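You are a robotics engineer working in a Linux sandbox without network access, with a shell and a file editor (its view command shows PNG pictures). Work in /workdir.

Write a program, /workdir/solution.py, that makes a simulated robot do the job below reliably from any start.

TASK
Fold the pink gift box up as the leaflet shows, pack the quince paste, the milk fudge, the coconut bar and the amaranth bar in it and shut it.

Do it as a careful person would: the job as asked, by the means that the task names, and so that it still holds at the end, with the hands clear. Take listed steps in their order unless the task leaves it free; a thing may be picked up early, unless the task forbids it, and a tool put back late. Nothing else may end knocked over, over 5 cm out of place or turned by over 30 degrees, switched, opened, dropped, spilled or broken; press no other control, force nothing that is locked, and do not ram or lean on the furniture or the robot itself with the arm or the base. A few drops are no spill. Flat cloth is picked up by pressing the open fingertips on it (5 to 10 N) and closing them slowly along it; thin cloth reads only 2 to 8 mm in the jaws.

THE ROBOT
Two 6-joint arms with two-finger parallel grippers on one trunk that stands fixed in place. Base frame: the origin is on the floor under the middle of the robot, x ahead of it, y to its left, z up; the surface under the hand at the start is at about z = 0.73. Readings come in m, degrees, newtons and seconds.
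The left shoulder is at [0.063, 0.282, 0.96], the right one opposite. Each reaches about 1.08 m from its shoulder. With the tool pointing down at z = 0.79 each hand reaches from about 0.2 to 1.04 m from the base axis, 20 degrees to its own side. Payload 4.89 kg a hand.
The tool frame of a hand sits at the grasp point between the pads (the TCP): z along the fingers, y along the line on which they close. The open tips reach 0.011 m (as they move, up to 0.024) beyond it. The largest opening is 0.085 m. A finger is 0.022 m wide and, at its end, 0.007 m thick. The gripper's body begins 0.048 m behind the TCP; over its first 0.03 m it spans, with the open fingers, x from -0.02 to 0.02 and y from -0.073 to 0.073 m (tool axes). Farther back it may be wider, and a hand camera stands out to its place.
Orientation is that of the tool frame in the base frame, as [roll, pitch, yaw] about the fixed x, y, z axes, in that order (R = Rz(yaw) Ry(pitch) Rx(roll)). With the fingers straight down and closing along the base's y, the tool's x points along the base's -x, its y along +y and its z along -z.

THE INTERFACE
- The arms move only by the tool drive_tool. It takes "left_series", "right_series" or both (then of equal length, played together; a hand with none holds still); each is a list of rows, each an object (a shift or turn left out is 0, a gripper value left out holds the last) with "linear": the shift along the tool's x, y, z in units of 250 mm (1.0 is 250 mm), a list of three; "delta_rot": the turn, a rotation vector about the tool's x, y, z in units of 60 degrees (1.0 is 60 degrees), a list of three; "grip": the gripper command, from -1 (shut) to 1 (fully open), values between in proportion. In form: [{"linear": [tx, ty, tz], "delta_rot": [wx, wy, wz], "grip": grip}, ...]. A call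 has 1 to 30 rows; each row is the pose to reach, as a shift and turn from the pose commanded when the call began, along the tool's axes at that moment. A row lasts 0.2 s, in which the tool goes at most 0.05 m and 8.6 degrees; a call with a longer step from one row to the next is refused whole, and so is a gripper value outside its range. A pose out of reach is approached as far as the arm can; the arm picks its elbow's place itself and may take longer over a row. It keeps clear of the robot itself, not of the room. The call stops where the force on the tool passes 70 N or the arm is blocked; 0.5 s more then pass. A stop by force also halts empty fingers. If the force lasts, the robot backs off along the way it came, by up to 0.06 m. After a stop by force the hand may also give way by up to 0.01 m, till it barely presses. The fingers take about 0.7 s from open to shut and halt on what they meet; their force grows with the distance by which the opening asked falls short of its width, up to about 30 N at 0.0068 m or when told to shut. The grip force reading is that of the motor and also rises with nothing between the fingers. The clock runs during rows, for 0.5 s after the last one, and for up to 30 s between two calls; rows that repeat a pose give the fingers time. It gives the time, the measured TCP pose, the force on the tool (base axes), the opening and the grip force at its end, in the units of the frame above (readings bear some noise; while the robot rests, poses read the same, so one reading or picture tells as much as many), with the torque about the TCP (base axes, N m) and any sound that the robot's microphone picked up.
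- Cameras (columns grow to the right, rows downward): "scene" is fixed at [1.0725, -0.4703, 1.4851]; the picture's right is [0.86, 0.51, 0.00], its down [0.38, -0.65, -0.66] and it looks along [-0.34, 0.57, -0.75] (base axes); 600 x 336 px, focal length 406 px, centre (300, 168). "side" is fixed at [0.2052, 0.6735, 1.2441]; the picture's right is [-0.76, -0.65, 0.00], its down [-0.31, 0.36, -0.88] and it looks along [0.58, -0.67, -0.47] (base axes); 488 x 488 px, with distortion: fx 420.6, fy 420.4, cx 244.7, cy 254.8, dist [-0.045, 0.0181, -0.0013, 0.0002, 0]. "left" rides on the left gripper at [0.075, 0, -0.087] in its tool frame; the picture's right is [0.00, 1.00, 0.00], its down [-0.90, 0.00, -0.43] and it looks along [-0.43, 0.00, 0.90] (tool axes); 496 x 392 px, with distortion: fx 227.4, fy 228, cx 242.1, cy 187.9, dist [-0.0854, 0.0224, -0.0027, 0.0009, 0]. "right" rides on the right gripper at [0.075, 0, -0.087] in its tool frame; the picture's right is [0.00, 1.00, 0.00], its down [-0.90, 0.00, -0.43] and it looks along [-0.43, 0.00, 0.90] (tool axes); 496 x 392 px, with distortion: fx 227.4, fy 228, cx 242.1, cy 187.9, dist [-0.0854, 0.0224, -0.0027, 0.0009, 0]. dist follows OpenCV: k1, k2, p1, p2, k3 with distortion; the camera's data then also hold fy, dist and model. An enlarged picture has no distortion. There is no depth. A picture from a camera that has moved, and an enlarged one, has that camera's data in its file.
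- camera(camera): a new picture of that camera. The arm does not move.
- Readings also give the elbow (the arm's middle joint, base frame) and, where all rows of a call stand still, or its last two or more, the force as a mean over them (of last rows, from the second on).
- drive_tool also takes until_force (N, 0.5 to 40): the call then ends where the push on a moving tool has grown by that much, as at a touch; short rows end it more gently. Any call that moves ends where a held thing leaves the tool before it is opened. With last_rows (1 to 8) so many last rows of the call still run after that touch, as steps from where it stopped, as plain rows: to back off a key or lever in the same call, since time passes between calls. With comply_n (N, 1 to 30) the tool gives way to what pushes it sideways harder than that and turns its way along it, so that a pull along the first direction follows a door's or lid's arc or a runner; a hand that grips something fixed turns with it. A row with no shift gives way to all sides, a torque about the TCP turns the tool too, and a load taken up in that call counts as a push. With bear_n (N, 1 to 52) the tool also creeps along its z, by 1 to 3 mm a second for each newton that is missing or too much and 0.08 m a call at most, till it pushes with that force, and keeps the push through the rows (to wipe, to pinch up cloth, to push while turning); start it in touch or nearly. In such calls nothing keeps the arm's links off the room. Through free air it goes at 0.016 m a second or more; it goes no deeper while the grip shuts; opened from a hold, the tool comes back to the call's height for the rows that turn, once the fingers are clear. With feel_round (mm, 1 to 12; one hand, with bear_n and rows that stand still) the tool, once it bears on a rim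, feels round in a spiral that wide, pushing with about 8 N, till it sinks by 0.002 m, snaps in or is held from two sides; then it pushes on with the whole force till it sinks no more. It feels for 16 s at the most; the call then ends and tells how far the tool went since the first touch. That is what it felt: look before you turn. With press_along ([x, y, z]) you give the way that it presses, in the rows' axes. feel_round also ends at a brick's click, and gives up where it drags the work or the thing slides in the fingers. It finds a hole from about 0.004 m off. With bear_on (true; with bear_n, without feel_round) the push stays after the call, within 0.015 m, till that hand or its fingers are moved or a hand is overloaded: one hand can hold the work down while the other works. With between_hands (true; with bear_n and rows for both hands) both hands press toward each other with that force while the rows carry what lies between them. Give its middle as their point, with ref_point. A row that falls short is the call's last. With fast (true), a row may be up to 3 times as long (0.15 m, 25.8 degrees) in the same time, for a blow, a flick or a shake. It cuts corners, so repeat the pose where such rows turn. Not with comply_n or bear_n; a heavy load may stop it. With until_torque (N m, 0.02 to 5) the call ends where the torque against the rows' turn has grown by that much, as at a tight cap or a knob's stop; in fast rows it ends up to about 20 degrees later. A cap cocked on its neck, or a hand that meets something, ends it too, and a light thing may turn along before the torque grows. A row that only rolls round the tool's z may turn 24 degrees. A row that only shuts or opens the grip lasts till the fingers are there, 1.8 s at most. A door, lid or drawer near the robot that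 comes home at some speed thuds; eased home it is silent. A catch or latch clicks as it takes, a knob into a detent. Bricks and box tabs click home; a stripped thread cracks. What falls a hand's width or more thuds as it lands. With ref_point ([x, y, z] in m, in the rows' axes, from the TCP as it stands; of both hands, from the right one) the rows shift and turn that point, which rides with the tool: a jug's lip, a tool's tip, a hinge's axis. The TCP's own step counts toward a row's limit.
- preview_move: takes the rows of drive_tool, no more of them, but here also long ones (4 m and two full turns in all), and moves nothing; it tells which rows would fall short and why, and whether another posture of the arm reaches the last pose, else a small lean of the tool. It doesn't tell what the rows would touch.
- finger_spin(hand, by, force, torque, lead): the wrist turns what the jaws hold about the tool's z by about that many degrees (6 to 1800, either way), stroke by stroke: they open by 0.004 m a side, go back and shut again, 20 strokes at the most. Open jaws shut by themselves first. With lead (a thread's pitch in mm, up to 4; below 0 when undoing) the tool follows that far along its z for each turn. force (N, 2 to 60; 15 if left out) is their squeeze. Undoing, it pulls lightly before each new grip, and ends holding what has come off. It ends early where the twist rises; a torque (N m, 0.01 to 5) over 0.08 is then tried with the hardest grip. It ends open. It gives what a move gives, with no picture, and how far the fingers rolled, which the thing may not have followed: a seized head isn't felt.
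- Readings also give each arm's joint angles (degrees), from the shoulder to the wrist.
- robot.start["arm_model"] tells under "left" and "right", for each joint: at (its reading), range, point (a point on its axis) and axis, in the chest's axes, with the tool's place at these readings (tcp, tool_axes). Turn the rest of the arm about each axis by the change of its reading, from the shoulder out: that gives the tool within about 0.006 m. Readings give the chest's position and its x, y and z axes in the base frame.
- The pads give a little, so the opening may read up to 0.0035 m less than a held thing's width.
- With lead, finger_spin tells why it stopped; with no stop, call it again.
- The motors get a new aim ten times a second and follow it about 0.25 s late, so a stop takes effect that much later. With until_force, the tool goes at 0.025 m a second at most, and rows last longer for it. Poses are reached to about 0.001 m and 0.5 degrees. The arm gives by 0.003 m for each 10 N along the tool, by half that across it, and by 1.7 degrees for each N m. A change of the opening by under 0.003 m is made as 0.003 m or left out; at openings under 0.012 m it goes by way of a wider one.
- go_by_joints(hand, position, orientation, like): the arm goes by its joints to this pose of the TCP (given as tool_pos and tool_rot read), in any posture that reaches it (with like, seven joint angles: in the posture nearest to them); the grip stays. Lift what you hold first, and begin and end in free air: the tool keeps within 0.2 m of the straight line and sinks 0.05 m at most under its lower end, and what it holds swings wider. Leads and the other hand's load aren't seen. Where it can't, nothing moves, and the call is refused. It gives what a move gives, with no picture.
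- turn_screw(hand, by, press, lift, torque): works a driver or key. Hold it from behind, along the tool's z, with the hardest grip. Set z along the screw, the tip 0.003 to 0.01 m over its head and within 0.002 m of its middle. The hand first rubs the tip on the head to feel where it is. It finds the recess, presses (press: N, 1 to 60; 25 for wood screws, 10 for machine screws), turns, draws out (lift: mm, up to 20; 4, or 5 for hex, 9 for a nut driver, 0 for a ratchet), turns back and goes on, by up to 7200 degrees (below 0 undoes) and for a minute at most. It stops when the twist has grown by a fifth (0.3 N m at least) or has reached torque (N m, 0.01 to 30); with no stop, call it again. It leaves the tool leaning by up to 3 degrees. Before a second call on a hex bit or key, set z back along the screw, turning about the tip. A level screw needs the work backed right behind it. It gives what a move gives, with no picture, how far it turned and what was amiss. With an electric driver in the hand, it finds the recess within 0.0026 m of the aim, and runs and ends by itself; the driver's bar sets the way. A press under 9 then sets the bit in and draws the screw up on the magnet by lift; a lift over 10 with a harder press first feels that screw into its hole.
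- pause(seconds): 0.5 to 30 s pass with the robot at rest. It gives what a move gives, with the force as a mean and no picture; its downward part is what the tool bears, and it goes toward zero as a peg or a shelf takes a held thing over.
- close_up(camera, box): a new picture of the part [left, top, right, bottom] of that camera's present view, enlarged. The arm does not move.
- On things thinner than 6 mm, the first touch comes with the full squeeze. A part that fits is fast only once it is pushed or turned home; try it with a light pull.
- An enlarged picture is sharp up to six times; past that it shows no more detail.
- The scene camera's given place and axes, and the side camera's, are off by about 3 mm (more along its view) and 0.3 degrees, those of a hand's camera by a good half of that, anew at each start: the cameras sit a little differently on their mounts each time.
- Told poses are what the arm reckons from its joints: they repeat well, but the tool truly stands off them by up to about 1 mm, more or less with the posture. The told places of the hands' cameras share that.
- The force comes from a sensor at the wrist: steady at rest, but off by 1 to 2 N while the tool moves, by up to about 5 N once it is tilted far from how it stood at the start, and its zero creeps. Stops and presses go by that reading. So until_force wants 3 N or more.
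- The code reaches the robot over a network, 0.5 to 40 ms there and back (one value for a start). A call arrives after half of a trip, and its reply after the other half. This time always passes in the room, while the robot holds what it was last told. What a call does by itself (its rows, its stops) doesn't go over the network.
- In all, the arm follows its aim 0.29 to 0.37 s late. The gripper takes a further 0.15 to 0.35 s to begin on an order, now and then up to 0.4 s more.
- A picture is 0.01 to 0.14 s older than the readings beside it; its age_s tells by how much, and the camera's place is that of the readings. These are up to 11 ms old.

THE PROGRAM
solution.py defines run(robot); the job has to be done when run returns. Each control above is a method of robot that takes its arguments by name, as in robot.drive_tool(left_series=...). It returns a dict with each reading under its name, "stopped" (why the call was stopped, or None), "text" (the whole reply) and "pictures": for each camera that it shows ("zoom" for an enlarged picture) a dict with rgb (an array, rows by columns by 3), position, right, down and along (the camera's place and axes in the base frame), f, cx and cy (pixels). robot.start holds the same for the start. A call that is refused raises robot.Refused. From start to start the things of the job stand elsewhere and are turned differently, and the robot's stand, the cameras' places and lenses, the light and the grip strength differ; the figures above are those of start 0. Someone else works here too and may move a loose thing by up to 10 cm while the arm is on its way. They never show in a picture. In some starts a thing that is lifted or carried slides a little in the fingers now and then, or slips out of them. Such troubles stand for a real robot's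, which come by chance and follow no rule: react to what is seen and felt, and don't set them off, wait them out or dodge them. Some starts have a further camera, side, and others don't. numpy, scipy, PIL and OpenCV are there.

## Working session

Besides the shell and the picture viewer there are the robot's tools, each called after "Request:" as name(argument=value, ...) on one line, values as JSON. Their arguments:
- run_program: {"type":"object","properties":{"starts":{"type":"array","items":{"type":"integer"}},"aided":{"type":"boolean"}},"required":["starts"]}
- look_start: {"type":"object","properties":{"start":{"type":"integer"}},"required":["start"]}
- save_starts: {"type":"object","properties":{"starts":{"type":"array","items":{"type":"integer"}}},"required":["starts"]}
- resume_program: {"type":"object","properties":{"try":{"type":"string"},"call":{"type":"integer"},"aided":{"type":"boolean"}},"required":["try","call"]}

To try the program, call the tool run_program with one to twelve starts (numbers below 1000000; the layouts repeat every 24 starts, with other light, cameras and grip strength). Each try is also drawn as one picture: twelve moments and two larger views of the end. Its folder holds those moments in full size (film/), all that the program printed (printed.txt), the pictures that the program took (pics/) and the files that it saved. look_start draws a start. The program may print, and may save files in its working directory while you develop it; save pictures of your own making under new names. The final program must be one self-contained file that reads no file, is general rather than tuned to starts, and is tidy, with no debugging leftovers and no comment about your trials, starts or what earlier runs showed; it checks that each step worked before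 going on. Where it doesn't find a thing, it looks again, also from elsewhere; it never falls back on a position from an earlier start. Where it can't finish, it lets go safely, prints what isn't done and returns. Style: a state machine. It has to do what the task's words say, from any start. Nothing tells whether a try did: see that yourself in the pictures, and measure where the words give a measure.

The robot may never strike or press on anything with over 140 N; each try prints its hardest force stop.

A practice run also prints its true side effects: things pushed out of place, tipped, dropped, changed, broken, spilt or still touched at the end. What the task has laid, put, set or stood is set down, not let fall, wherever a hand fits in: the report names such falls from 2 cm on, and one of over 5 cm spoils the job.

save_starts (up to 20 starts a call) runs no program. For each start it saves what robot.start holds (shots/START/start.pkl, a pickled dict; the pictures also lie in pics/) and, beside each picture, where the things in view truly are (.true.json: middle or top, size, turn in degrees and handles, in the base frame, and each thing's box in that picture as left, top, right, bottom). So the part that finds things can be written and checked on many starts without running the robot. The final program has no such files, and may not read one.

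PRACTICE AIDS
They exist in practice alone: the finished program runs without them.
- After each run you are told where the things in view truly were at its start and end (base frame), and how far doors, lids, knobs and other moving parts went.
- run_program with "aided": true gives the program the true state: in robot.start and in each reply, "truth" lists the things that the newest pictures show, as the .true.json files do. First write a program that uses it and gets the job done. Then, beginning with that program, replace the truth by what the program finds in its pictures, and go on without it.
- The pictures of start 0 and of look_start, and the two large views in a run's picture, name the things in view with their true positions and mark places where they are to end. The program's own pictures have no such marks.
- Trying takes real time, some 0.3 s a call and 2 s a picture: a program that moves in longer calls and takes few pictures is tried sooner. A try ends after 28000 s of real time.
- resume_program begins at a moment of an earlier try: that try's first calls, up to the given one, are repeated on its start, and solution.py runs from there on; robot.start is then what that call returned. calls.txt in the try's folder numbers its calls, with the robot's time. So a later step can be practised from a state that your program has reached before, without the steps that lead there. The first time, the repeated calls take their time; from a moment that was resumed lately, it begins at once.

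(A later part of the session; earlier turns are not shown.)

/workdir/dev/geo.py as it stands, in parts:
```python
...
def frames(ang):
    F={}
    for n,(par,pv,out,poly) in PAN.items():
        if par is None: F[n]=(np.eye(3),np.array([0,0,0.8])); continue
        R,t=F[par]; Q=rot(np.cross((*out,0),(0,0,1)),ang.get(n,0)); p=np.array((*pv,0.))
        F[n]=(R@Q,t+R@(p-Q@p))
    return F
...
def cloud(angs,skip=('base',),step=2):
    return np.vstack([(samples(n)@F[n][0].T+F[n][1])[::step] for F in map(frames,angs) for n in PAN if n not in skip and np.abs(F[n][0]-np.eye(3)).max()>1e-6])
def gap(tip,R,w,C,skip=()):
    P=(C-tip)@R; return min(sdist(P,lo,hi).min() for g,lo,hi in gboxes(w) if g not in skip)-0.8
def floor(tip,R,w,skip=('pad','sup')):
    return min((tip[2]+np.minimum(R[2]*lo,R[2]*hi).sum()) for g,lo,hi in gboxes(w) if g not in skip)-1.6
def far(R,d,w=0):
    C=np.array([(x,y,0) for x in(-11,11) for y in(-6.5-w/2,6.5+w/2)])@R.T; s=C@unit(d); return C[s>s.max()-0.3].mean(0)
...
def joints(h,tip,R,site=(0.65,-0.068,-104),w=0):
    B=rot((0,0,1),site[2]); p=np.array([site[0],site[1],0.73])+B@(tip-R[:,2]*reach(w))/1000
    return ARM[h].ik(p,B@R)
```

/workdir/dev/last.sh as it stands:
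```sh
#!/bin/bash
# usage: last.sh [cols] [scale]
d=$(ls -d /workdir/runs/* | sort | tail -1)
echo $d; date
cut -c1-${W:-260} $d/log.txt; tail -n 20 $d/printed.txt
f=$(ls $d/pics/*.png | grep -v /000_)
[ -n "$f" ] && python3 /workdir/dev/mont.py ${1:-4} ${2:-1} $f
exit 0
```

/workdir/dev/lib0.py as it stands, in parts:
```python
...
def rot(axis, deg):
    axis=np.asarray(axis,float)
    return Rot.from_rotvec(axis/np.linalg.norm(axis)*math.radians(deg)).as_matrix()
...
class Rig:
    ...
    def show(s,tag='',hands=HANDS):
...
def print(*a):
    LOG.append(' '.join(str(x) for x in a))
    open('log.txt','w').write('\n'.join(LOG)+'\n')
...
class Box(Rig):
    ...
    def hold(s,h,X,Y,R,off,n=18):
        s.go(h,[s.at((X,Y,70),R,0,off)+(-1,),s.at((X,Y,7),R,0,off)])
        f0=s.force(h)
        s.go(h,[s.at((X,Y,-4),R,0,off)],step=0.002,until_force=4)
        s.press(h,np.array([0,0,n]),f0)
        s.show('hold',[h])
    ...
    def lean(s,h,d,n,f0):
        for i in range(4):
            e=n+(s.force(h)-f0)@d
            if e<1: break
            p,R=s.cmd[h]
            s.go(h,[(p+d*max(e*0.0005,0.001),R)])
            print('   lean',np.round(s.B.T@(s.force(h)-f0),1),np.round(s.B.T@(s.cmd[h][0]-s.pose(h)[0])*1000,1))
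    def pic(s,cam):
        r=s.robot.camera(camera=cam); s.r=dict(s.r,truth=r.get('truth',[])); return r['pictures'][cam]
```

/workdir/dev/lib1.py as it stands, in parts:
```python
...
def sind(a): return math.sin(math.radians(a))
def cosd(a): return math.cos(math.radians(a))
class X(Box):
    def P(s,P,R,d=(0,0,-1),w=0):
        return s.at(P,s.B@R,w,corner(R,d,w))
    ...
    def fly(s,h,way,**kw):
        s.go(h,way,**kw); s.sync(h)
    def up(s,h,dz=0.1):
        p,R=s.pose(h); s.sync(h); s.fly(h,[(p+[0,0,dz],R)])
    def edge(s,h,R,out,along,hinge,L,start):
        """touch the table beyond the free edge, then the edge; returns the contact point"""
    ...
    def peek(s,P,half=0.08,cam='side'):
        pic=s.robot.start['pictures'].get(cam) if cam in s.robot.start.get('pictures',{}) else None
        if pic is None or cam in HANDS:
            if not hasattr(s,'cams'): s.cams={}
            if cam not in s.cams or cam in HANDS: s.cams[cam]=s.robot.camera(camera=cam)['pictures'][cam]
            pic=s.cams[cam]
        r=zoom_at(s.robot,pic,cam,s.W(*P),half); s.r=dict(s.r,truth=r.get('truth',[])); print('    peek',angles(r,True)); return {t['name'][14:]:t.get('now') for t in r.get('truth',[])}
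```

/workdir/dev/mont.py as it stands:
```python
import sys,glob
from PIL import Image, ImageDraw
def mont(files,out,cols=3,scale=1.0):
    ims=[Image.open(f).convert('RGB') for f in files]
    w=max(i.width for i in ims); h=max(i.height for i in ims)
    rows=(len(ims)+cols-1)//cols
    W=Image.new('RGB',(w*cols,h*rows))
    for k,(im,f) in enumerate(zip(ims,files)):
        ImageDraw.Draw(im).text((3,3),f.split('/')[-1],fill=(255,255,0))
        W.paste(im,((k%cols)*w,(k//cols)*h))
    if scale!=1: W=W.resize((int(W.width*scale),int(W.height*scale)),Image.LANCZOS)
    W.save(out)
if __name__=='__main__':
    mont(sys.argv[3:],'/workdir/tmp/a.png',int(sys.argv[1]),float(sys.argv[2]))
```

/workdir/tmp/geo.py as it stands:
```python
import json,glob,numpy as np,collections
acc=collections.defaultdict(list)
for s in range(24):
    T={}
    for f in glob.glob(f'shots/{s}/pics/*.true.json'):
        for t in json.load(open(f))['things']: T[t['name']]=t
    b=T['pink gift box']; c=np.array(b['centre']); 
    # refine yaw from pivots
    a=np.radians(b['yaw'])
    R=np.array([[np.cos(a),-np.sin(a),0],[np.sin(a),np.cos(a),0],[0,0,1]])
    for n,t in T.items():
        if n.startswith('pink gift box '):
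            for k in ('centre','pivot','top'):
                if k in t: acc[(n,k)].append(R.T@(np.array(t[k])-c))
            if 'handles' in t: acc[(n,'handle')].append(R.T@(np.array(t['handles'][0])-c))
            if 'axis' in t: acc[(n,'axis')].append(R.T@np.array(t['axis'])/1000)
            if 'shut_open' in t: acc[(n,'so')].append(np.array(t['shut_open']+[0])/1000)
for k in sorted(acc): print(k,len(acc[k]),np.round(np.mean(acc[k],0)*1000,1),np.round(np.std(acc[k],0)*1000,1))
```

Request:
resume_program(try="020_start7", call=25, aided=true)

```text
start 7: the program ran to its end; ended at 70 s after 17 calls; force stops 0; side effects: sweets box is still touched; picture: runs/021_start7/film.png
truly, at the start (base frame, m): pink gift box middle [0.775, -0.052, 0.731], turned -98.0 degrees; quince paste middle [0.608, 0.176, 0.739], turned 96.0 degrees; pink gift box inside top [0.779, -0.052, 0.732], turned -98.0 degrees; milk fudge middle [0.85, -0.25, 0.739], turned -138.0 degrees; coconut bar middle [0.983, -0.207, 0.739], turned 64.0 degrees; amaranth bar middle [0.685, 0.267, 0.739], turned 85.0 degrees; brass wing nut middle [0.79, 0.397, 0.83], turned -90.0 degrees; pink gift box right front ear middle [0.683, -0.146, 0.731], turned to -0.0 degrees (shut 90.0, open 0.0); pink gift box right inner wall middle [0.751, -0.218, 0.731], turned to 0.0 degrees (shut 90.0, open 0.0); pink gift box right wall top middle [0.755, -0.191, 0.731], turned to 0.0 degrees (shut 90.0, open 0.0); pink gift box right outer wall middle [0.759, -0.163, 0.731], turned to -0.0 degrees (shut 90.0, open 0.0); mill bridge middle [0.79, 0.461, 0.819], turned -90.0 degrees; pink gift box left front ear middle [0.714, 0.065, 0.731], turned to -0.0 degrees (shut 90.0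, open 0.0); pink gift box front wall middle [0.697, -0.04, 0.731], turned to 0.0 degrees (shut 90.0, open 0.0); pink gift box left inner wall middle [0.8, 0.114, 0.731], turned to 0.0 degrees (shut 90.0, open 0.0); pink gift box left wall top middle [0.796, 0.087, 0.731], turned to 0.0 degrees (shut 90.0, open 0.0)
truly, at the end (base frame, m): pink gift box middle [0.592, -0.079, 0.731], turned -90.0 degrees; quince paste middle [0.608, 0.176, 0.739], turned 96.0 degrees; pink gift box inside top [0.596, -0.079, 0.732], turned -90.0 degrees; milk fudge middle [0.85, -0.25, 0.739], turned -138.0 degrees; coconut bar middle [0.983, -0.207, 0.739], turned 64.0 degrees; amaranth bar middle [0.685, 0.267, 0.739], turned 85.0 degrees; pink gift box front wall middle [0.536, -0.08, 0.756], turned to 83.8 degrees (shut 90.0, open 0.0); pink gift box back wall middle [0.672, -0.079, 0.731], turned to 0.0 degrees (shut 90.0, open 0.0); pink gift box left outer wall middle [0.592, 0.033, 0.731], turned to 0.0 degrees (shut 90.0, open 0.0); pink gift box right front ear middle [0.534, -0.186, 0.755], turned to -6.4 degrees (shut 90.0, open 0.0); pink gift box left back ear middle [0.67, 0.028, 0.731], turned to 0.0 degrees (shut 90.0, open 0.0); pink gift box left front ear middle [0.533, 0.027, 0.755], turned to -6.4 degrees (shut 90.0, open 0.0); pink gift box left wall top middle [0.592, 0.061, 0.731], turned to 0.1 degrees (shut 90.0, open 0.0); pink gift box left inner wall middle [0.592, 0.089, 0.731], turned to -0.0 degrees (shut 90.0, open 0.0); pink gift box right outer wall middle [0.593, -0.191, 0.731], turned to 0.0 degrees (shut 90.0, open 0.0); pink gift box lid middle [0.75, -0.079, 0.731], turned to -0.0 degrees (shut 90.0, open 0.0)
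truly, parts that move: pink gift box right front ear turns from 90 (shut) to 0 (open) degrees: -0 at the start, -21.4 to -0 on the way, -6.4 at the end; pink gift box right inner wall turns from 90 (shut) to 0 (open) degrees: 0 at the start, 0 to 0 on the way, -0 at the end; pink gift box right wall top turns from 90 (shut) to 0 (open) degrees: 0 at the start, 0 to 0.1 on the way, 0.1 at the end; pink gift box right outer wall turns from 90 (shut) to 0 (open) degrees: -0 at the start, -0 to -0 on the way, 0 at the end; pink gift box left front ear turns from 90 (shut) to 0 (open) degrees: -0 at the start, -21.4 to -0 on the way, -6.4 at the end; pink gift box front wall turns from 90 (shut) to 0 (open) degrees: 0 at the start, 0 to 147.3 on the way, 83.8 at the end; pink gift box left inner wall turns from 90 (shut) to 0 (open) degrees: 0 at the start, 0 to 0 on the way, -0 at the end; pink gift box left wall top turns from 90 (shut) to 0 (open) degrees: 0 at the start, 0 to 0.1 on the way, 0.1 at the end
```

```bash
cd /workdir; dev/last.sh 4 0.8
```

```text
/workdir/runs/021_start7
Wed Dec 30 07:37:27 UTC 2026
    peek box 592,-79,-90 fw=79.9 bw=0 rfe=0 low=0 lbe=0 lfe=0 lwt=0.1 row=0 liw=-0 rwt=0.1
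[38.9] 20 | r t=[  32.  -102.5    7.6] e=[ 0.1 -0.6  0.2] F=[ 0.3  0.7 -0.3] box 592,-79,-90 fw=63.7
[41.5]   wait 2 | r t=[  32.  -102.4    7.6] e=[ 0.1 -0.5  0.2] F=[ 0.3  0.7 -0.3] box 592,-79,-90 fw=63.7
[43.6] 126 | r t=[ 31.9 -42.1  27.4] e=[ 0.  -0.9  0. ] F=[-1.1 -2.2  0.3] box 592,-79,-90 fw=123.5
[45.1]   wait 1 | r t=[ 32.  -41.9  27.6] e=[ 0.1 -0.7  0.2] F=[-0.6 -2.2  0.2] box 592,-79,-90 fw=123.7
[51.6]   wait 6 | r t=[ 32.1 -41.8  27.6] e=[ 0.2 -0.6  0.2] F=[-0.4 -1.7  0.5] box 592,-79,-90 fw=123.7
[53.7] 20 | r t=[  32.1 -102.6    7. ] e=[ 0.2 -0.7 -0.4] F=[0.1 0.4 0. ] box 592,-79,-90 fw=72.5
[55.2]   wait 1 | r t=[  32.  -102.5    7.1] e=[ 0.1 -0.6 -0.3] F=[ 0.   0.3 -0.3] box 592,-79,-90 fw=72.5
[57.3] 140 | r t=[ 31.9 -34.9  20.9] e=[ 0.  -1.   0.1] F=[ 0.8 -2.6  0.9] box 592,-79,-90 fw=137.7 rfe=-0.5 lfe=-0.5
[58.8]   wait 1 | r t=[ 31.8 -34.6  20.9] e=[-0.1 -0.7  0.1] F=[ 0.8 -2.3  0.9] box 592,-79,-90 fw=137.9 rfe=-1.3 lfe=-1.3
[61.0] 30 | r t=[ 32.4 -99.3  13. ] e=[ 0.5 -0.2 -0.8] F=[-0.3  1.  -0.8] box 592,-79,-90 fw=78.2 rfe=-1.3 lfe=-1.3
[63.1] 155 | r t=[ 31.7 -31.6  16.9] e=[-0.2 -3.4  4.8] F=[  0.2 -10.5  12.1] box 592,-79,-90 fw=145.6 rfe=-13.3 lfe=-13.3
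[64.6]   wait 1 | r t=[ 31.7 -31.2  16.4] e=[-0.2 -2.9  4.4] F=[-0.1 -9.8 11.6] box 592,-79,-90 fw=147.3 rfe=-21.4 lfe=-21.4
[66.7] 40 | r t=[ 31.9 -95.3  19.4] e=[ 0.  -0.1 -0.2] F=[ 0.2  0.2 -0.3] box 592,-79,-90 fw=83.8 rfe=-6.4 lfe=-6.4
[70.2]   wait 3 | r t=[ 31.8 -95.4  19.2] e=[-0.1 -0.2 -0.4] F=[ 0.5 -0.1 -0.5] box 592,-79,-90 fw=83.8 rfe=-6.4 lfe=-6.4
```

```bash
cd /workdir; cat > dev/e10.py <<'E'
def run(robot):
    g=X(robot); g.c=np.array([0.5915,-0.0789,0.73]); g.B=rot((0,0,1),-90)
    R=lean(35,-70,-70)
    def at(th,r=40,X=35):
        n=np.array([0,sind(th),cosd(th)])
        return g.P(np.array([X,-53.4-r*cosd(th),0.8+r*sind(th)])-0.8*n,R,(0,1,0.3))
    def go(a,b,tag=''): g.go('right',[at(t) for t in np.linspace(a,b,5)],step=0.03); g.show(f'{tag}{b}',['right'])
    def wait(t): g.r=robot.pause(seconds=t); g.show(f'  wait {t}',['right'])
    g.peek((0,-50,20),0.1)
    a=81
    for t in (1,3,6,12,30):
        go(a,134); wait(t); go(134,55); a=55
    wait(10)
    for i in range(3): go(a,134); go(134,55)
E
cat dev/lib0.py dev/lib1.py dev/e10.py > solution.py
```

```text
(no output)
```

Request:
resume_program(try="020_start7", call=25, aided=true)

```text
start 7: the program ran to its end; ended at 129 s after 24 calls; force stops 0; side effects: sweets box is still touched; picture: runs/022_start7/film.png
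truly, at the start (base frame, m): pink gift box middle [0.775, -0.052, 0.731], turned -98.0 degrees; quince paste middle [0.608, 0.176, 0.739], turned 96.0 degrees; pink gift box inside top [0.779, -0.052, 0.732], turned -98.0 degrees; milk fudge middle [0.85, -0.25, 0.739], turned -138.0 degrees; coconut bar middle [0.983, -0.207, 0.739], turned 64.0 degrees; amaranth bar middle [0.685, 0.267, 0.739], turned 85.0 degrees; brass wing nut middle [0.79, 0.397, 0.83], turned -90.0 degrees; pink gift box right front ear middle [0.683, -0.146, 0.731], turned to -0.0 degrees (shut 90.0, open 0.0); pink gift box right inner wall middle [0.751, -0.218, 0.731], turned to 0.0 degrees (shut 90.0, open 0.0); pink gift box right wall top middle [0.755, -0.191, 0.731], turned to 0.0 degrees (shut 90.0, open 0.0); pink gift box right outer wall middle [0.759, -0.163, 0.731], turned to -0.0 degrees (shut 90.0, open 0.0); mill bridge middle [0.79, 0.461, 0.819], turned -90.0 degrees; pink gift box left front ear middle [0.714, 0.065, 0.731], turned to -0.0 degrees (shut 90.0, open 0.0); pink gift box front wall middle [0.697, -0.04, 0.731], turned to 0.0 degrees (shut 90.0, open 0.0); pink gift box left inner wall middle [0.8, 0.114, 0.731], turned to 0.0 degrees (shut 90.0, open 0.0); pink gift box left wall top middle [0.796, 0.087, 0.731], turned to 0.0 degrees (shut 90.0, open 0.0)
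truly, at the end (base frame, m): pink gift box middle [0.592, -0.079, 0.731], turned -90.0 degrees; quince paste middle [0.608, 0.176, 0.739], turned 96.0 degrees; pink gift box inside top [0.596, -0.079, 0.732], turned -90.0 degrees; milk fudge middle [0.85, -0.25, 0.739], turned -138.0 degrees; coconut bar middle [0.983, -0.207, 0.739], turned 64.0 degrees; amaranth bar middle [0.685, 0.267, 0.739], turned 85.0 degrees; pink gift box front wall middle [0.534, -0.079, 0.756], turned to 78.5 degrees (shut 90.0, open 0.0); pink gift box back wall middle [0.672, -0.079, 0.731], turned to 0.0 degrees (shut 90.0, open 0.0); pink gift box left outer wall middle [0.592, 0.033, 0.731], turned to 0.0 degrees (shut 90.0, open 0.0); pink gift box right front ear middle [0.534, -0.186, 0.755], turned to 0.0 degrees (shut 90.0, open 0.0); pink gift box left back ear middle [0.67, 0.027, 0.731], turned to 0.0 degrees (shut 90.0, open 0.0); pink gift box left front ear middle [0.534, 0.027, 0.755], turned to 0.0 degrees (shut 90.0, open 0.0); pink gift box left wall top middle [0.592, 0.061, 0.731], turned to 0.1 degrees (shut 90.0, open 0.0); pink gift box right outer wall middle [0.592, -0.191, 0.731], turned to -0.0 degrees (shut 90.0, open 0.0); pink gift box left inner wall middle [0.592, 0.089, 0.731], turned to -0.0 degrees (shut 90.0, open 0.0); pink gift box lid middle [0.75, -0.079, 0.731], turned to -0.0 degrees (shut 90.0, open 0.0)
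truly, parts that move: pink gift box right front ear turns from 90 (shut) to 0 (open) degrees: -0 at the start, -0 to -0 on the way, 0 at the end; pink gift box right inner wall turns from 90 (shut) to 0 (open) degrees: 0 at the start, 0 to 0 on the way, 0 at the end; pink gift box right wall top turns from 90 (shut) to 0 (open) degrees: 0 at the start, 0 to 0.1 on the way, 0.1 at the end; pink gift box right outer wall turns from 90 (shut) to 0 (open) degrees: -0 at the start, -0 to -0 on the way, -0 at the end; pink gift box left front ear turns from 90 (shut) to 0 (open) degrees: -0 at the start, -0 to -0 on the way, 0 at the end; pink gift box front wall turns from 90 (shut) to 0 (open) degrees: 0 at the start, 0 to 132.6 on the way, 78.5 at the end; pink gift box left inner wall turns from 90 (shut) to 0 (open) degrees: 0 at the start, 0 to 0 on the way, -0 at the end; pink gift box left wall top turns from 90 (shut) to 0 (open) degrees: 0 at the start, 0 to 0.1 on the way, 0.1 at the end
```

```bash
cd /workdir; dev/last.sh 4 0.8 | sed 's/ r t=.*F=/ F=/'
```

```text
/workdir/runs/022_start7
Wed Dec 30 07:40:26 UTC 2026
    peek box 592,-79,-90 fw=79.9 bw=0 rfe=0 low=0 lbe=0 lfe=0 lwt=0.1 row=0 liw=-0 rwt=0.1
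[38.5] 134 | F=[-0.8 -1.5  0.2] box 592,-79,-90 fw=131.6
[40.1]   wait 1 | F=[-0.5 -1.1  0.6] box 592,-79,-90 fw=131.7
[41.8] 55 | F=[-0.1  0.4 -0.9] box 592,-79,-90 fw=72.2
[43.5] 134 | F=[-0.4 -2.   0.9] box 592,-79,-90 fw=132
[47.0]   wait 3 | F=[-0.6 -0.4  1.8] box 592,-79,-90 fw=132
[48.7] 55 | F=[ 0.5  0.2 -0.6] box 592,-79,-90 fw=77
[50.4] 134 | F=[-0.4 -1.5  0.4] box 592,-79,-90 fw=132.6
[56.9]   wait 6 | F=[-0.2 -0.4  1.3] box 592,-79,-90 fw=132.5
[58.6] 55 | F=[ 0.   0.4 -0.2] box 592,-79,-90 fw=78.5
[60.4] 134 | F=[ 0.7 -1.7  0.7] box 592,-79,-90 fw=132
[72.9]   wait 12 | F=[ 0.8 -1.   1.1] box 592,-79,-90 fw=131.9
[74.6] 55 | F=[ 0.5  0.4 -0.3] box 592,-79,-90 fw=78.5
[76.3] 134 | F=[-0.  -1.3  0.2] box 592,-79,-90 fw=131.5
[106.8]   wait 30 | F=[ 0.4 -0.5  1. ] box 592,-79,-90 fw=131.9
[108.5] 55 | F=[ 0.7  0.8 -0.6] box 592,-79,-90 fw=78.5
[119.0]   wait 10 | F=[ 0.4  0.8 -0.3] box 592,-79,-90 fw=78.5
[120.7] 134 | F=[ 0.5 -1.4  0.5] box 592,-79,-90 fw=132.2
[122.5] 55 | F=[ 0.4  0.9 -0.3] box 592,-79,-90 fw=78.5
[124.2] 134 | F=[-0.  -1.7  0. ] box 592,-79,-90 fw=131.6
[125.9] 55 | F=[ 0.4  0.4 -0.4] box 592,-79,-90 fw=78.5
[127.6] 134 | F=[-0.4 -1.4  0. ] box 592,-79,-90 fw=132.1
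[129.3] 55 | F=[ 0.   0.3 -0.4] box 592,-79,-90 fw=78.5
```

```bash
cd /workdir; cat > dev/e10.py <<'E'
def run(robot):
    g=X(robot); g.c=np.array([0.5915,-0.0789,0.73]); g.B=rot((0,0,1),-90)
    def at(th,r=42,X=35):
        R=lean(np.interp(th,(80,135),(35,8)),-70,-90)
        n=np.array([0,sind(th),cosd(th)])
        return g.P(np.array([X,-53.4-r*cosd(th),0.8+r*sind(th)])-0.8*n,R,(0,1,0.3))
    def go(a,b,tag=''): g.go('right',[at(t) for t in np.linspace(a,b,5)],step=0.03); g.show(f'{tag}{b}',['right'])
    def wait(t): g.r=robot.pause(seconds=t); g.show(f'  wait {t}',['right'])
    g.peek((0,-50,20),0.1)
    go(81,140); wait(1); go(140,146); wait(1); go(146,152); wait(5); g.pic('right'); g.peek((0,-50,20),0.1); go(152,65); go(65,158); wait(5); go(158,65); g.peek((0,-50,20),0.1)
E
cat dev/lib0.py dev/lib1.py dev/e10.py > solution.py
```

```text
(no output)
```

Request:
resume_program(try="020_start7", call=25, aided=true)

```text
start 7: the program ran to its end; ended at 63 s after 15 calls; force stops 0; side effects: sweets box is still touched; picture: runs/023_start7/film.png
truly, at the start (base frame, m): pink gift box middle [0.775, -0.052, 0.731], turned -98.0 degrees; quince paste middle [0.608, 0.176, 0.739], turned 96.0 degrees; pink gift box inside top [0.779, -0.052, 0.732], turned -98.0 degrees; milk fudge middle [0.85, -0.25, 0.739], turned -138.0 degrees; coconut bar middle [0.983, -0.207, 0.739], turned 64.0 degrees; amaranth bar middle [0.685, 0.267, 0.739], turned 85.0 degrees; brass wing nut middle [0.79, 0.397, 0.83], turned -90.0 degrees; pink gift box right front ear middle [0.683, -0.146, 0.731], turned to -0.0 degrees (shut 90.0, open 0.0); pink gift box right inner wall middle [0.751, -0.218, 0.731], turned to 0.0 degrees (shut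 90.0, open 0.0); pink gift box right wall top middle [0.755, -0.191, 0.731], turned to 0.0 degrees (shut 90.0, open 0.0); pink gift box right outer wall middle [0.759, -0.163, 0.731], turned to -0.0 degrees (shut 90.0, open 0.0); mill bridge middle [0.79, 0.461, 0.819], turned -90.0 degrees; pink gift box left front ear middle [0.714, 0.065, 0.731], turned to -0.0 degrees (shut 90.0, open 0.0); pink gift box front wall middle [0.697, -0.04, 0.731], turned to 0.0 degrees (shut 90.0, open 0.0); pink gift box left inner wall middle [0.8, 0.114, 0.731], turned to 0.0 degrees (shut 90.0, open 0.0); pink gift box left wall top middle [0.796, 0.087, 0.731], turned to 0.0 degrees (shut 90.0, open 0.0)
truly, at the end (base frame, m): pink gift box middle [0.593, -0.079, 0.731], turned -90.0 degrees; quince paste middle [0.608, 0.176, 0.739], turned 96.0 degrees; pink gift box inside top [0.597, -0.079, 0.732], turned -90.0 degrees; milk fudge middle [0.85, -0.25, 0.739], turned -138.0 degrees; coconut bar middle [0.983, -0.207, 0.739], turned 64.0 degrees; amaranth bar middle [0.685, 0.267, 0.739], turned 85.0 degrees; pink gift box front wall middle [0.54, -0.08, 0.757], turned to 92.2 degrees (shut 90.0, open 0.0); pink gift box back wall middle [0.672, -0.079, 0.731], turned to 0.0 degrees (shut 90.0, open 0.0); pink gift box right front ear middle [0.531, -0.184, 0.756], turned to -24.5 degrees (shut 90.0, open 0.0); pink gift box left outer wall middle [0.592, 0.033, 0.731], turned to 0.8 degrees (shut 90.0, open 0.0); pink gift box left back ear middle [0.67, 0.028, 0.731], turned to 0.0 degrees (shut 90.0, open 0.0); pink gift box left front ear middle [0.53, 0.025, 0.756], turned to -24.5 degrees (shut 90.0, open 0.0); pink gift box left wall top middle [0.592, 0.061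, 0.732], turned to 0.1 degrees (shut 90.0, open 0.0); pink gift box right outer wall middle [0.593, -0.191, 0.731], turned to 0.1 degrees (shut 90.0, open 0.0); pink gift box left inner wall middle [0.592, 0.089, 0.732], turned to -0.0 degrees (shut 90.0, open 0.0); pink gift box lid middle [0.751, -0.078, 0.731], turned to -0.0 degrees (shut 90.0, open 0.0)
truly, parts that move: pink gift box right front ear turns from 90 (shut) to 0 (open) degrees: -0 at the start, -49.9 to -0 on the way, -24.5 at the end; pink gift box right inner wall turns from 90 (shut) to 0 (open) degrees: 0 at the start, 0 to 0 on the way, 0 at the end; pink gift box right wall top turns from 90 (shut) to 0 (open) degrees: 0 at the start, 0 to 0.1 on the way, 0.1 at the end; pink gift box right outer wall turns from 90 (shut) to 0 (open) degrees: -0 at the start, -0 to 0.1 on the way, 0.1 at the end; pink gift box left front ear turns from 90 (shut) to 0 (open) degrees: -0 at the start, -49.9 to -0 on the way, -24.5 at the end; pink gift box front wall turns from 90 (shut) to 0 (open) degrees: 0 at the start, 0 to 155 on the way, 92.2 at the end; pink gift box left inner wall turns from 90 (shut) to 0 (open) degrees: 0 at the start, 0 to 0 on the way, -0 at the end; pink gift box left wall top turns from 90 (shut) to 0 (open) degrees: 0 at the start, 0 to 0.1 on the way, 0.1 at the end
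```

```bash
cd /workdir; dev/last.sh 3 0.8
```

```text
/workdir/runs/023_start7
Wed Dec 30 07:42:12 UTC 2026
    peek box 592,-79,-90 fw=79.9 bw=0 rfe=0 low=0 lbe=0 lfe=0 lwt=0.1 row=0 liw=-0 rwt=0.1
[39.0] 140 | r t=[ 34.5 -33.9  28. ] e=[-0.5 -1.2  1.1] F=[-0.8 -3.   1.4] box 592,-79,-90 fw=138.2 rfe=-0.9 lfe=-0.9
[40.5]   wait 1 | r t=[ 34.5 -33.5  28. ] e=[-0.4 -0.8  1. ] F=[-0.8 -2.4  0.7] box 592,-79,-90 fw=138.5 rfe=-2.3 lfe=-2.3
[42.2] 146 | r t=[ 34.4 -30.8  25.1] e=[-0.5 -0.8  1.5] F=[ 0.6 -3.3  3.1] box 592,-79,-90 fw=143.5 rfe=-11 lfe=-11
[43.7]   wait 1 | r t=[ 34.4 -30.6  24.9] e=[-0.5 -0.6  1.3] F=[ 0.5 -3.1  3. ] box 592,-79,-90 fw=143.9 rfe=-12.6 lfe=-12.6
[45.4] 152 | r t=[ 34.5 -28.8  21.8] e=[-0.4 -1.2  2. ] F=[ 0.4 -4.8  5.3] box 592,-79,-90 fw=148.5 rfe=-23.5 lfe=-23.5
[50.9]   wait 5 | r t=[ 34.5 -28.2  21.1] e=[-0.4 -0.7  1.3] F=[ 0.5 -3.2  4. ] box 592,-79,-90 fw=149.6 rfe=-27.7 lfe=-27.7
    peek box 592,-79,-90 fw=149.6 rfe=-27.7 bw=0 low=0 lfe=-27.7 lbe=0 row=0 lwt=0.1 rwt=0.1 liw=-0
[53.1] 65 | r t=[ 34.  -81.7  32.5] e=[-0.5 -0.6 -0.1] F=[-0.1  0.5 -0.7] box 592,-79,-90 fw=88.7 rfe=-12 lfe=-12
[55.2] 158 | r t=[ 34.6 -28.   19.4] e=[-0.3 -2.3  3.5] F=[ 0.9 -7.7  7.6] box 593,-79,-90 fw=151.4 rfe=-28.3 low=0.8 lfe=-28.3
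[60.7]   wait 5 | r t=[ 34.6 -26.9  17.2] e=[-0.3 -1.3  1.3] F=[-0.4 -4.   3.6] box 593,-79,-90 fw=155 rfe=-49.9 low=0.8 lfe=-49.9
[62.8] 65 | r t=[ 34.5 -81.1  31.9] e=[ 0.1 -0.  -0.7] F=[ 0.5  0.7 -0.2] box 593,-79,-90 fw=92.2 rfe=-24.5 low=0.8 lfe=-24.5
    peek box 593,-79,-90 fw=92.2 bw=0 rfe=-24.5 low=0.8 lbe=0 lfe=-24.5 lwt=0.1 row=0.1 liw=-0 l=-0
```

View /workdir/tmp/a.png

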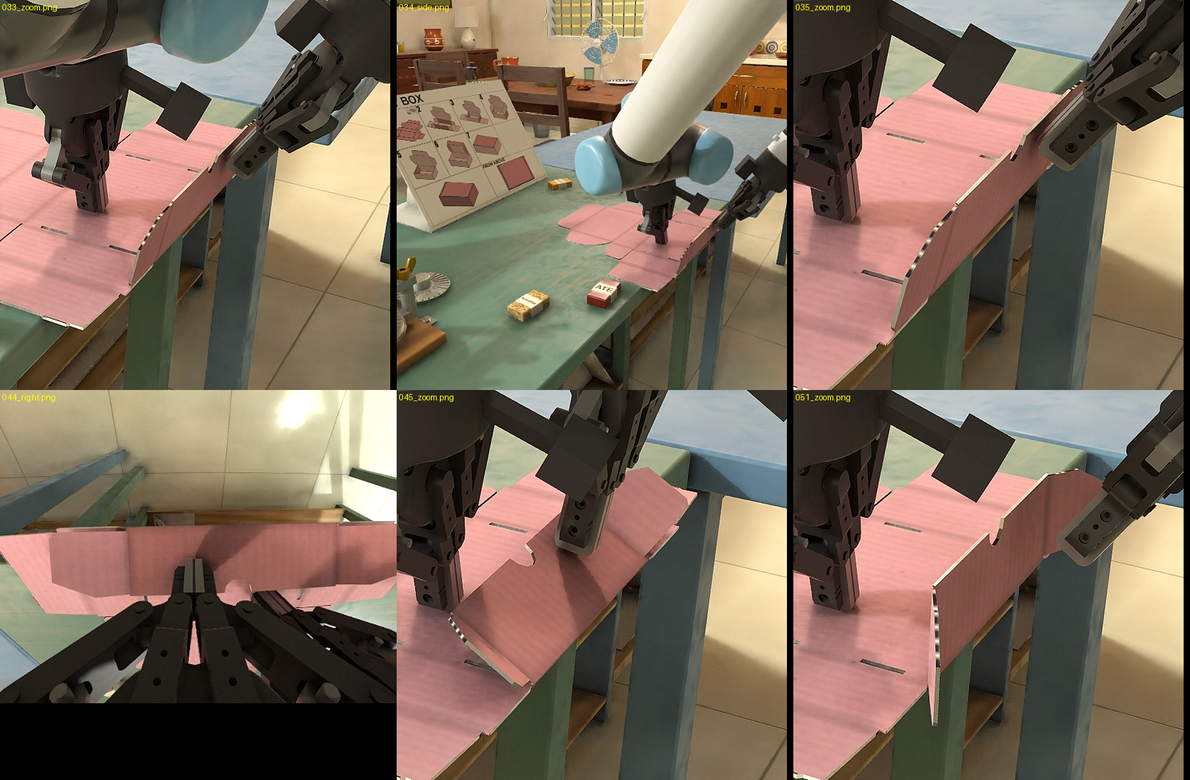

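```bash
cd /workdir; tail -2 runs/023_start7/calls.txt; cat > dev/e10.py <<'E'
def run(robot):
    g=X(robot); g.c=np.array([0.5930,-0.0789,0.73]); g.B=rot((0,0,1),-90)
    g.peek((0,-50,20),0.1)
    def wait(t): g.r=robot.pause(seconds=t); g.show(f'  wait {t}',['right'])
    def ear(a,r=36,z=7):
        n=np.array([-sind(a),cosd(a),0]); 
        R=lean(18,a-90,-90)
        P=np.array([83.4+r*cosd(a),-53.4+r*sind(a),z])-0.8*n
        return g.P(P,R,n)
    g.fly('right',[g.P((60,-130,60),lean(18,-120,-90)),ear(-50,z=20),ear(-45)])
    def goe(a,b): g.go('right',[ear(t) for t in np.linspace(a,b,8)],step=0.03); g.show(f'ear{b}',['right'])
    goe(-45,30); wait(4); goe(30,-40); goe(-40,90); goe(90,158); wait(5); g.pic('right'); g.peek((40,-50,20),0.1); goe(158,60)
    g.up('right',0.08)
    R=lean(0,0,-90)
    def at(th,r=42,X=40):
        R=lean(np.interp(th,(0,90),(5,-10)),-90,-90)
        n=np.array([0,sind(th),cosd(th)])
        return g.P(np.array([X,-53.4-r*cosd(th),0.8+r*sind(th)])+0.8*n,R,-n+(0,-.05,0))
    def go(a,b,tag=''): g.go('right',[at(t) for t in np.linspace(a,b,5)],step=0.03); g.show(f'{tag}{b}',['right'])
    g.fly('right',[g.P((40,-28,80),lean(-10,-90,-90)),at(105)])
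    for a in (65,40,10,-25):
        go(105,a); wait(4); go(a,105)
    g.peek((0,-50,20),0.1)
E
cat dev/lib0.py dev/lib1.py dev/e10.py > solution.py
```

```text
39 62.8 s drive_tool
40 62.8 s close_up
```

Request:
resume_program(try="023_start7", call=40, aided=true)

```text
start 7: the program ran to its end; ended at 123 s after 27 calls; force stops 0; side effects: sweets box is still touched; picture: runs/024_start7/film.png
truly, at the start (base frame, m): pink gift box middle [0.775, -0.052, 0.731], turned -98.0 degrees; quince paste middle [0.608, 0.176, 0.739], turned 96.0 degrees; pink gift box inside top [0.779, -0.052, 0.732], turned -98.0 degrees; milk fudge middle [0.85, -0.25, 0.739], turned -138.0 degrees; coconut bar middle [0.983, -0.207, 0.739], turned 64.0 degrees; amaranth bar middle [0.685, 0.267, 0.739], turned 85.0 degrees; brass wing nut middle [0.79, 0.397, 0.83], turned -90.0 degrees; pink gift box right front ear middle [0.683, -0.146, 0.731], turned to -0.0 degrees (shut 90.0, open 0.0); pink gift box right inner wall middle [0.751, -0.218, 0.731], turned to 0.0 degrees (shut 90.0, open 0.0); pink gift box right wall top middle [0.755, -0.191, 0.731], turned to 0.0 degrees (shut 90.0, open 0.0); pink gift box right outer wall middle [0.759, -0.163, 0.731], turned to -0.0 degrees (shut 90.0, open 0.0); mill bridge middle [0.79, 0.461, 0.819], turned -90.0 degrees; pink gift box left front ear middle [0.714, 0.065, 0.731], turned to -0.0 degrees (shut 90.0, open 0.0); pink gift box front wall middle [0.697, -0.04, 0.731], turned to 0.0 degrees (shut 90.0, open 0.0); pink gift box left inner wall middle [0.8, 0.114, 0.731], turned to 0.0 degrees (shut 90.0, open 0.0); pink gift box left wall top middle [0.796, 0.087, 0.731], turned to 0.0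 degrees (shut 90.0, open 0.0)
truly, at the end (base frame, m): pink gift box middle [0.594, -0.079, 0.731], turned -88.0 degrees; quince paste middle [0.608, 0.176, 0.739], turned 96.0 degrees; pink gift box inside top [0.598, -0.079, 0.732], turned -88.0 degrees; milk fudge middle [0.85, -0.25, 0.739], turned -138.0 degrees; coconut bar middle [0.983, -0.207, 0.739], turned 64.0 degrees; amaranth bar middle [0.685, 0.267, 0.739], turned 85.0 degrees; pink gift box back wall middle [0.674, -0.077, 0.731], turned to 0.0 degrees (shut 90.0, open 0.0); pink gift box right front ear middle [0.518, -0.164, 0.754], turned to 92.7 degrees (shut 90.0, open 0.0); pink gift box left outer wall middle [0.591, 0.033, 0.731], turned to 0.7 degrees (shut 90.0, open 0.0); pink gift box front wall middle [0.515, -0.081, 0.731], turned to -1.0 degrees (shut 90.0, open 0.0); pink gift box left back ear middle [0.669, 0.029, 0.731], turned to 0.0 degrees (shut 90.0, open 0.0); pink gift box right outer wall middle [0.597, -0.191, 0.731], turned to -0.0 degrees (shut 90.0, open 0.0); pink gift box left wall top middle [0.591, 0.061, 0.732], turned to 0.1 degrees (shut 90.0, open 0.0); pink gift box right wall top middle [0.598, -0.22, 0.731], turned to 0.5 degrees (shut 90.0, open 0.0); pink gift box left front ear middle [0.514, 0.023, 0.721], turned to -24.5 degrees (shut 90.0, open 0.0); pink gift box left inner wall middle [0.59, 0.089, 0.732], turned to -0.0 degrees (shut 90.0, open 0.0)
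truly, parts that move: pink gift box right front ear turns from 90 (shut) to 0 (open) degrees: -0 at the start, -49.9 to 158.2 on the way, 92.7 at the end; pink gift box right inner wall turns from 90 (shut) to 0 (open) degrees: 0 at the start, 0 to 0 on the way, -0 at the end; pink gift box right wall top turns from 90 (shut) to 0 (open) degrees: 0 at the start, 0 to 0.5 on the way, 0.5 at the end; pink gift box right outer wall turns from 90 (shut) to 0 (open) degrees: -0 at the start, -0 to 0.1 on the way, -0 at the end; pink gift box left front ear turns from 90 (shut) to 0 (open) degrees: -0 at the start, -49.9 to -0 on the way, -24.5 at the end; pink gift box front wall turns from 90 (shut) to 0 (open) degrees: 0 at the start, -24.6 to 155 on the way, -1 at the end; pink gift box left inner wall turns from 90 (shut) to 0 (open) degrees: 0 at the start, 0 to 0 on the way, -0 at the end; pink gift box left wall top turns from 90 (shut) to 0 (open) degrees: 0 at the start, 0 to 0.1 on the way, 0.1 at the end
```

```bash
cd /workdir; dev/last.sh 3 0.8
```

```text
/workdir/runs/024_start7
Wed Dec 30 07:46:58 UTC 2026
    peek box 593,-79,-90 fw=92.2 bw=0 rfe=-24.5 low=0.8 lbe=0 lfe=-24.5 lwt=0.1 row=0.1 liw=-0 l=-0
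[67.3] ear30 | r t=[121.9 -46.4   3.6] e=[0.6 0.2 0.5] F=[ 2.  -1.6  2.6] box 593,-79,-89 rfe=26.7 low=0.8 fw=92 lfe=-24.5
[71.8]   wait 4 | r t=[121.7 -46.3   3.6] e=[0.5 0.3 0.5] F=[ 1.5 -1.5  2.3] box 593,-79,-89 rfe=26.9 low=0.8 fw=92 lfe=-24.5
[74.2] ear-40 | r t=[104.9 -87.1   2.1] e=[ 0.6  0.6 -1. ] F=[ 0.   1.3 -0.5] box 593,-79,-89 rfe=4.2 low=0.8 fw=91.9 lfe=-24.5
[76.5] ear90 | r t=[ 90.3 -17.2   3.6] e=[-0.1  0.3 -1.4] F=[ 1.6 -0.1 -0.2] box 594,-79,-88 rfe=96.6 rwt=0.5 low=0.7 fw=91.9 lfe=-24.5
[78.8] ear158 | r t=[ 56.9 -26.6   4.6] e=[0.3 2.  1.5] F=[4.1 1.3 4.9] box 594,-79,-88 rfe=158.2 fw=89 low=0.7 rwt=0.5 lfe=-24.5
[84.3]   wait 5 | r t=[ 56.9 -26.6   4.5] e=[0.2 2.  1.4] F=[4.2 0.7 4.8] box 594,-79,-88 rfe=158.1 fw=89 low=0.7 rwt=0.5 lfe=-24.5
    peek box 594,-79,-88 rfe=158.1 row=0 fw=89 bw=-0 low=0.7 rwt=0.5 lbe=0 lfe=-24.5 lwt=0.1 riw=-0
[86.7] ear60 | r t=[108.5 -32.4   4.1] e=[0.4 1.  0.5] F=[-0.8  1.4  2.3] box 594,-79,-88 rfe=92.7 rwt=0.5 low=0.7 fw=88.1 lfe=-24.5
[92.1] 65 | r t=[ 39.7 -59.2  37.9] e=[-0.2  0.3 -0.1] F=[0.7 0.8 0.5] box 594,-79,-88 rfe=92.7 fw=62.3 low=0.7 lfe=-24.5 rwt=0.5
[96.6]   wait 4 | r t=[ 40.  -59.2  37.7] e=[ 0.1  0.3 -0.3] F=[1.  0.7 0.2] box 594,-79,-88 rfe=92.7 fw=62.3 low=0.7 lfe=-24.5 rwt=0.5
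[98.4] 105 | r t=[ 40.  -30.4  39.1] e=[ 0.2  0.5 -0.2] F=[ 0.9  0.1 -0.1] box 594,-79,-88 rfe=92.7 fw=74.3 low=0.7 lfe=-24.5 rwt=0.5
[100.1] 40 | r t=[ 39.8 -73.3  28.1] e=[-0.1  0.7  0. ] F=[0.8 1.3 0.4] box 594,-79,-88 rfe=92.7 fw=38.5 low=0.7 lfe=-24.5 rwt=0.5
[104.6]   wait 4 | r t=[ 39.9 -73.4  28. ] e=[-0.   0.7 -0.1] F=[0.9 0.8 0.6] box 594,-79,-88 rfe=92.7 fw=38.4 low=0.7 lfe=-24.5 rwt=0.5
[106.3] 105 | r t=[ 39.7 -30.3  39.3] e=[-0.2  0.6  0. ] F=[ 1.2 -0.8  0. ] box 594,-79,-88 rfe=92.7 fw=62.4 low=0.7 lfe=-24.5 rwt=0.5
[108.0] 10 | r t=[ 39.5 -83.    9.3] e=[-0.5  0.6 -0.3] F=[0.9 0.9 1.1] box 594,-79,-88 rfe=92.7 fw=9 low=0.7 lfe=-24.5 rwt=0.5
[112.5]   wait 4 | r t=[ 39.5 -83.1   9.2] e=[-0.5  0.5 -0.4] F=[0.4 0.1 0.9] box 594,-79,-88 rfe=92.7 fw=8.9 low=0.7 lfe=-24.5 rwt=0.5
[114.4] 105 | r t=[ 40.1 -30.1  39.3] e=[0.2 0.8 0. ] F=[ 1.2 -0.7 -0.1] box 594,-79,-88 rfe=92.7 fw=32.4 low=0.7 lfe=-24.5 rwt=0.5
[116.3] -25 | r t=[  39.8 -102.   -17.4] e=[-0.1  0.8 -0.2] F=[0.6 0.9 0.4] box 594,-79,-88 fw=-24.6 rfe=92.7 low=0.7 lfe=-24.5
[120.8]   wait 4 | r t=[  39.8 -102.4  -17.1] e=[-0.1  0.4  0.1] F=[0.6 0.2 0.2] box 594,-79,-88 fw=-24 rfe=92.7 low=0.7 lfe=-24.5
[122.7] 105 | r t=[ 39.8 -31.   39.1] e=[-0.2 -0.1 -0.2] F=[ 0.7 -0.3 -0.2] box 594,-79,-88 rfe=92.7 low=0.7 fw=-1 rwt=0.5 lfe=-24.5
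    peek box 594,-79,-88 bw=0 rfe=92.7 low=0.7 fw=-1 lbe=0 row=-0 lwt=0.1 rwt=0.5 lfe=-24.5 liw=-0
```

View /workdir/tmp/a.png

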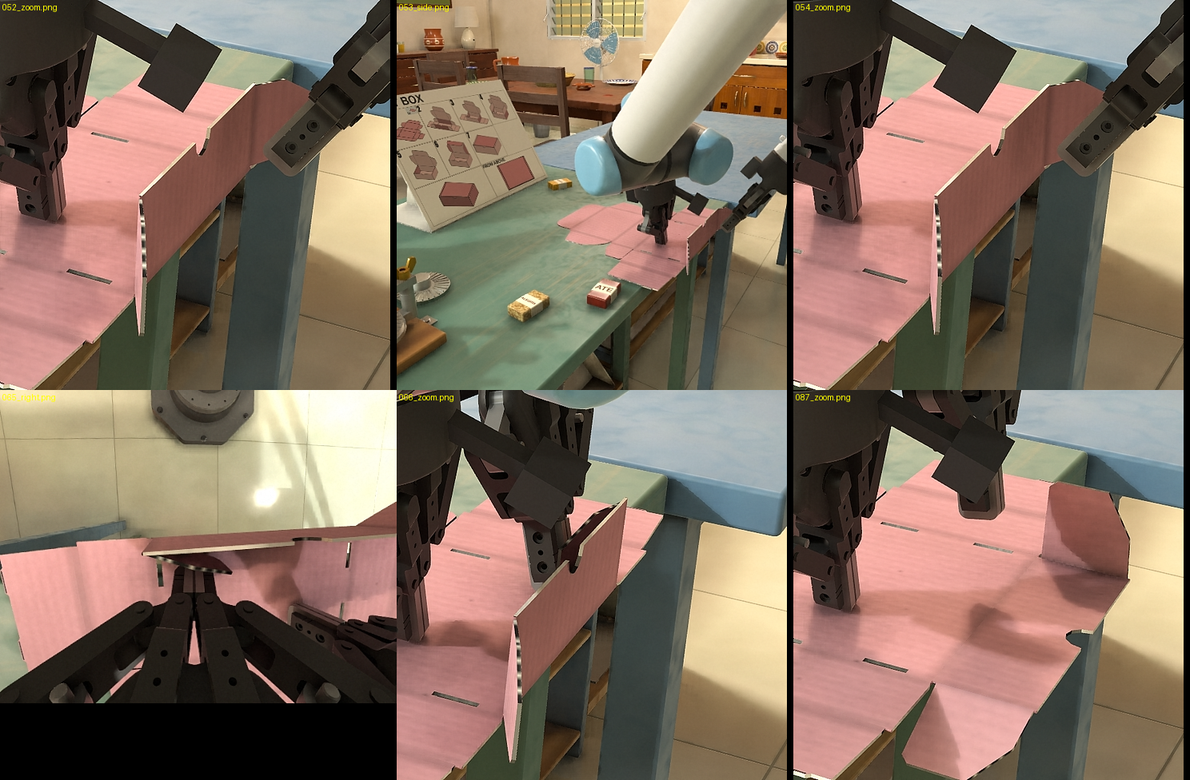

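```bash
cd /workdir; head -10 runs/020_start7/calls.txt; cat > tmp/d4.py <<'E'
import sys; sys.path.insert(0,'/workdir/dev')
from geo import *
import itertools
res=[]
states=[(24,20),(34,24),(60,25)]
Cs=[cloud([{'back':b,'lid':l}],step=3) for b,l in states]
for X,tilt,az,cam in itertools.product((55,),(45,52,60,66),(20,40,55,70),range(-180,180,30)):
    R=lean(tilt,az,cam); gs=[]
    for (b,l),C in zip(states,Cs):
        F=frames({'back':b,'lid':l})['lid']; n=F[0][:,2]
        P=F[0]@np.array([X,118,-0.8])+F[1]; tip=P-far(R,n)
        gs.append(round(min(gap(tip,R,0,C,('pad','sup')),floor(tip,R,0,()),gap(tip,R,0,C)*3+9),1))
        if b==34: t0=tip
    if min(gs[1:])>0:
        q=joints('right',t0,R,(0.65,-0.1,-90))
        if q is not None: res.append((min(gs[1:]),gs,X,tilt,az,cam,q))
res.sort(key=lambda r:-r[1][0]-r[0])
for r in res[:16]: print([float(x) for x in r[1]],*r[2:])
E
python3 tmp/d4.py
```

```text
1 2.7 s drive_tool
2 5.0 s drive_tool
3 7.4 s drive_tool
4 11.1 s drive_tool
5 12.6 s drive_tool
6 12.6 s camera
7 12.6 s camera
8 12.7 s camera
9 15.2 s drive_tool
10 16.9 s drive_tool
[-8.3, 2.5, 14.3] 55 66 40 -90 [ -3.8  78.   26.3  47.1  48.7 -27. ]
[-19.4, 0.5, 12.5] 55 52 55 -90 [  0.5  78.2  19.3  51.3  62.8 -11.3]
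[-19.4, 0.5, 12.5] 55 52 55 90 [  0.5  78.3  19.1  51.2  62.8 168.7]
```

```bash
cd /workdir; cat > dev/e11.py <<'E'
def run(robot):
    g=X(robot); g.c=np.array([0.5910,-0.0789,0.73]); g.B=rot((0,0,1),-90.03)
    def wait(t): g.r=robot.pause(seconds=t); g.show(f'  wait {t}',['right'])
    R=lean(0,0,0); H=lean(35,-110,-110)
    g.fly('right',[g.P((130,200,150),R)])
    g.hold('left',-20,-8,H,25)
    g.peek((0,140,30),0.12)
    t,out,d=g.edge('right',R,(1,0),(0,222),0,73.6,4)
    def at(b,l,itf):
        return g.P((t[0]+1.3-itf,53.4+52.4*cosd(b)+116.2*cosd(b+l),t[2]+52.4*sind(b)+116.2*sind(b+l)),R,d)
    def go(B,step=0.015):
        g.go('right',[at(b,l,np.interp(b,(0,60),(1.0,1.8))) for b,l in B],step=step); g.show(str(B[-1]),['right'])
    go([(0,0)]); go([(0,2),(0,4),(2,6),(5,8)]); go([(b,4+.72*b) for b in(8,12,16,20)]); go([(b,4+.72*b) for b in(25,30,35,40)])
    go([(b,4+.7*b) for b in(45,50,55,60,65,70)]); wait(4); g.peek((0,50,100),0.14)
    g.fly('right',[at(70,53,-15)]); wait(1); g.peek((0,100,80),0.14)
E
cat dev/lib0.py dev/lib1.py dev/e11.py > solution.py
```

```text
(no output)
```

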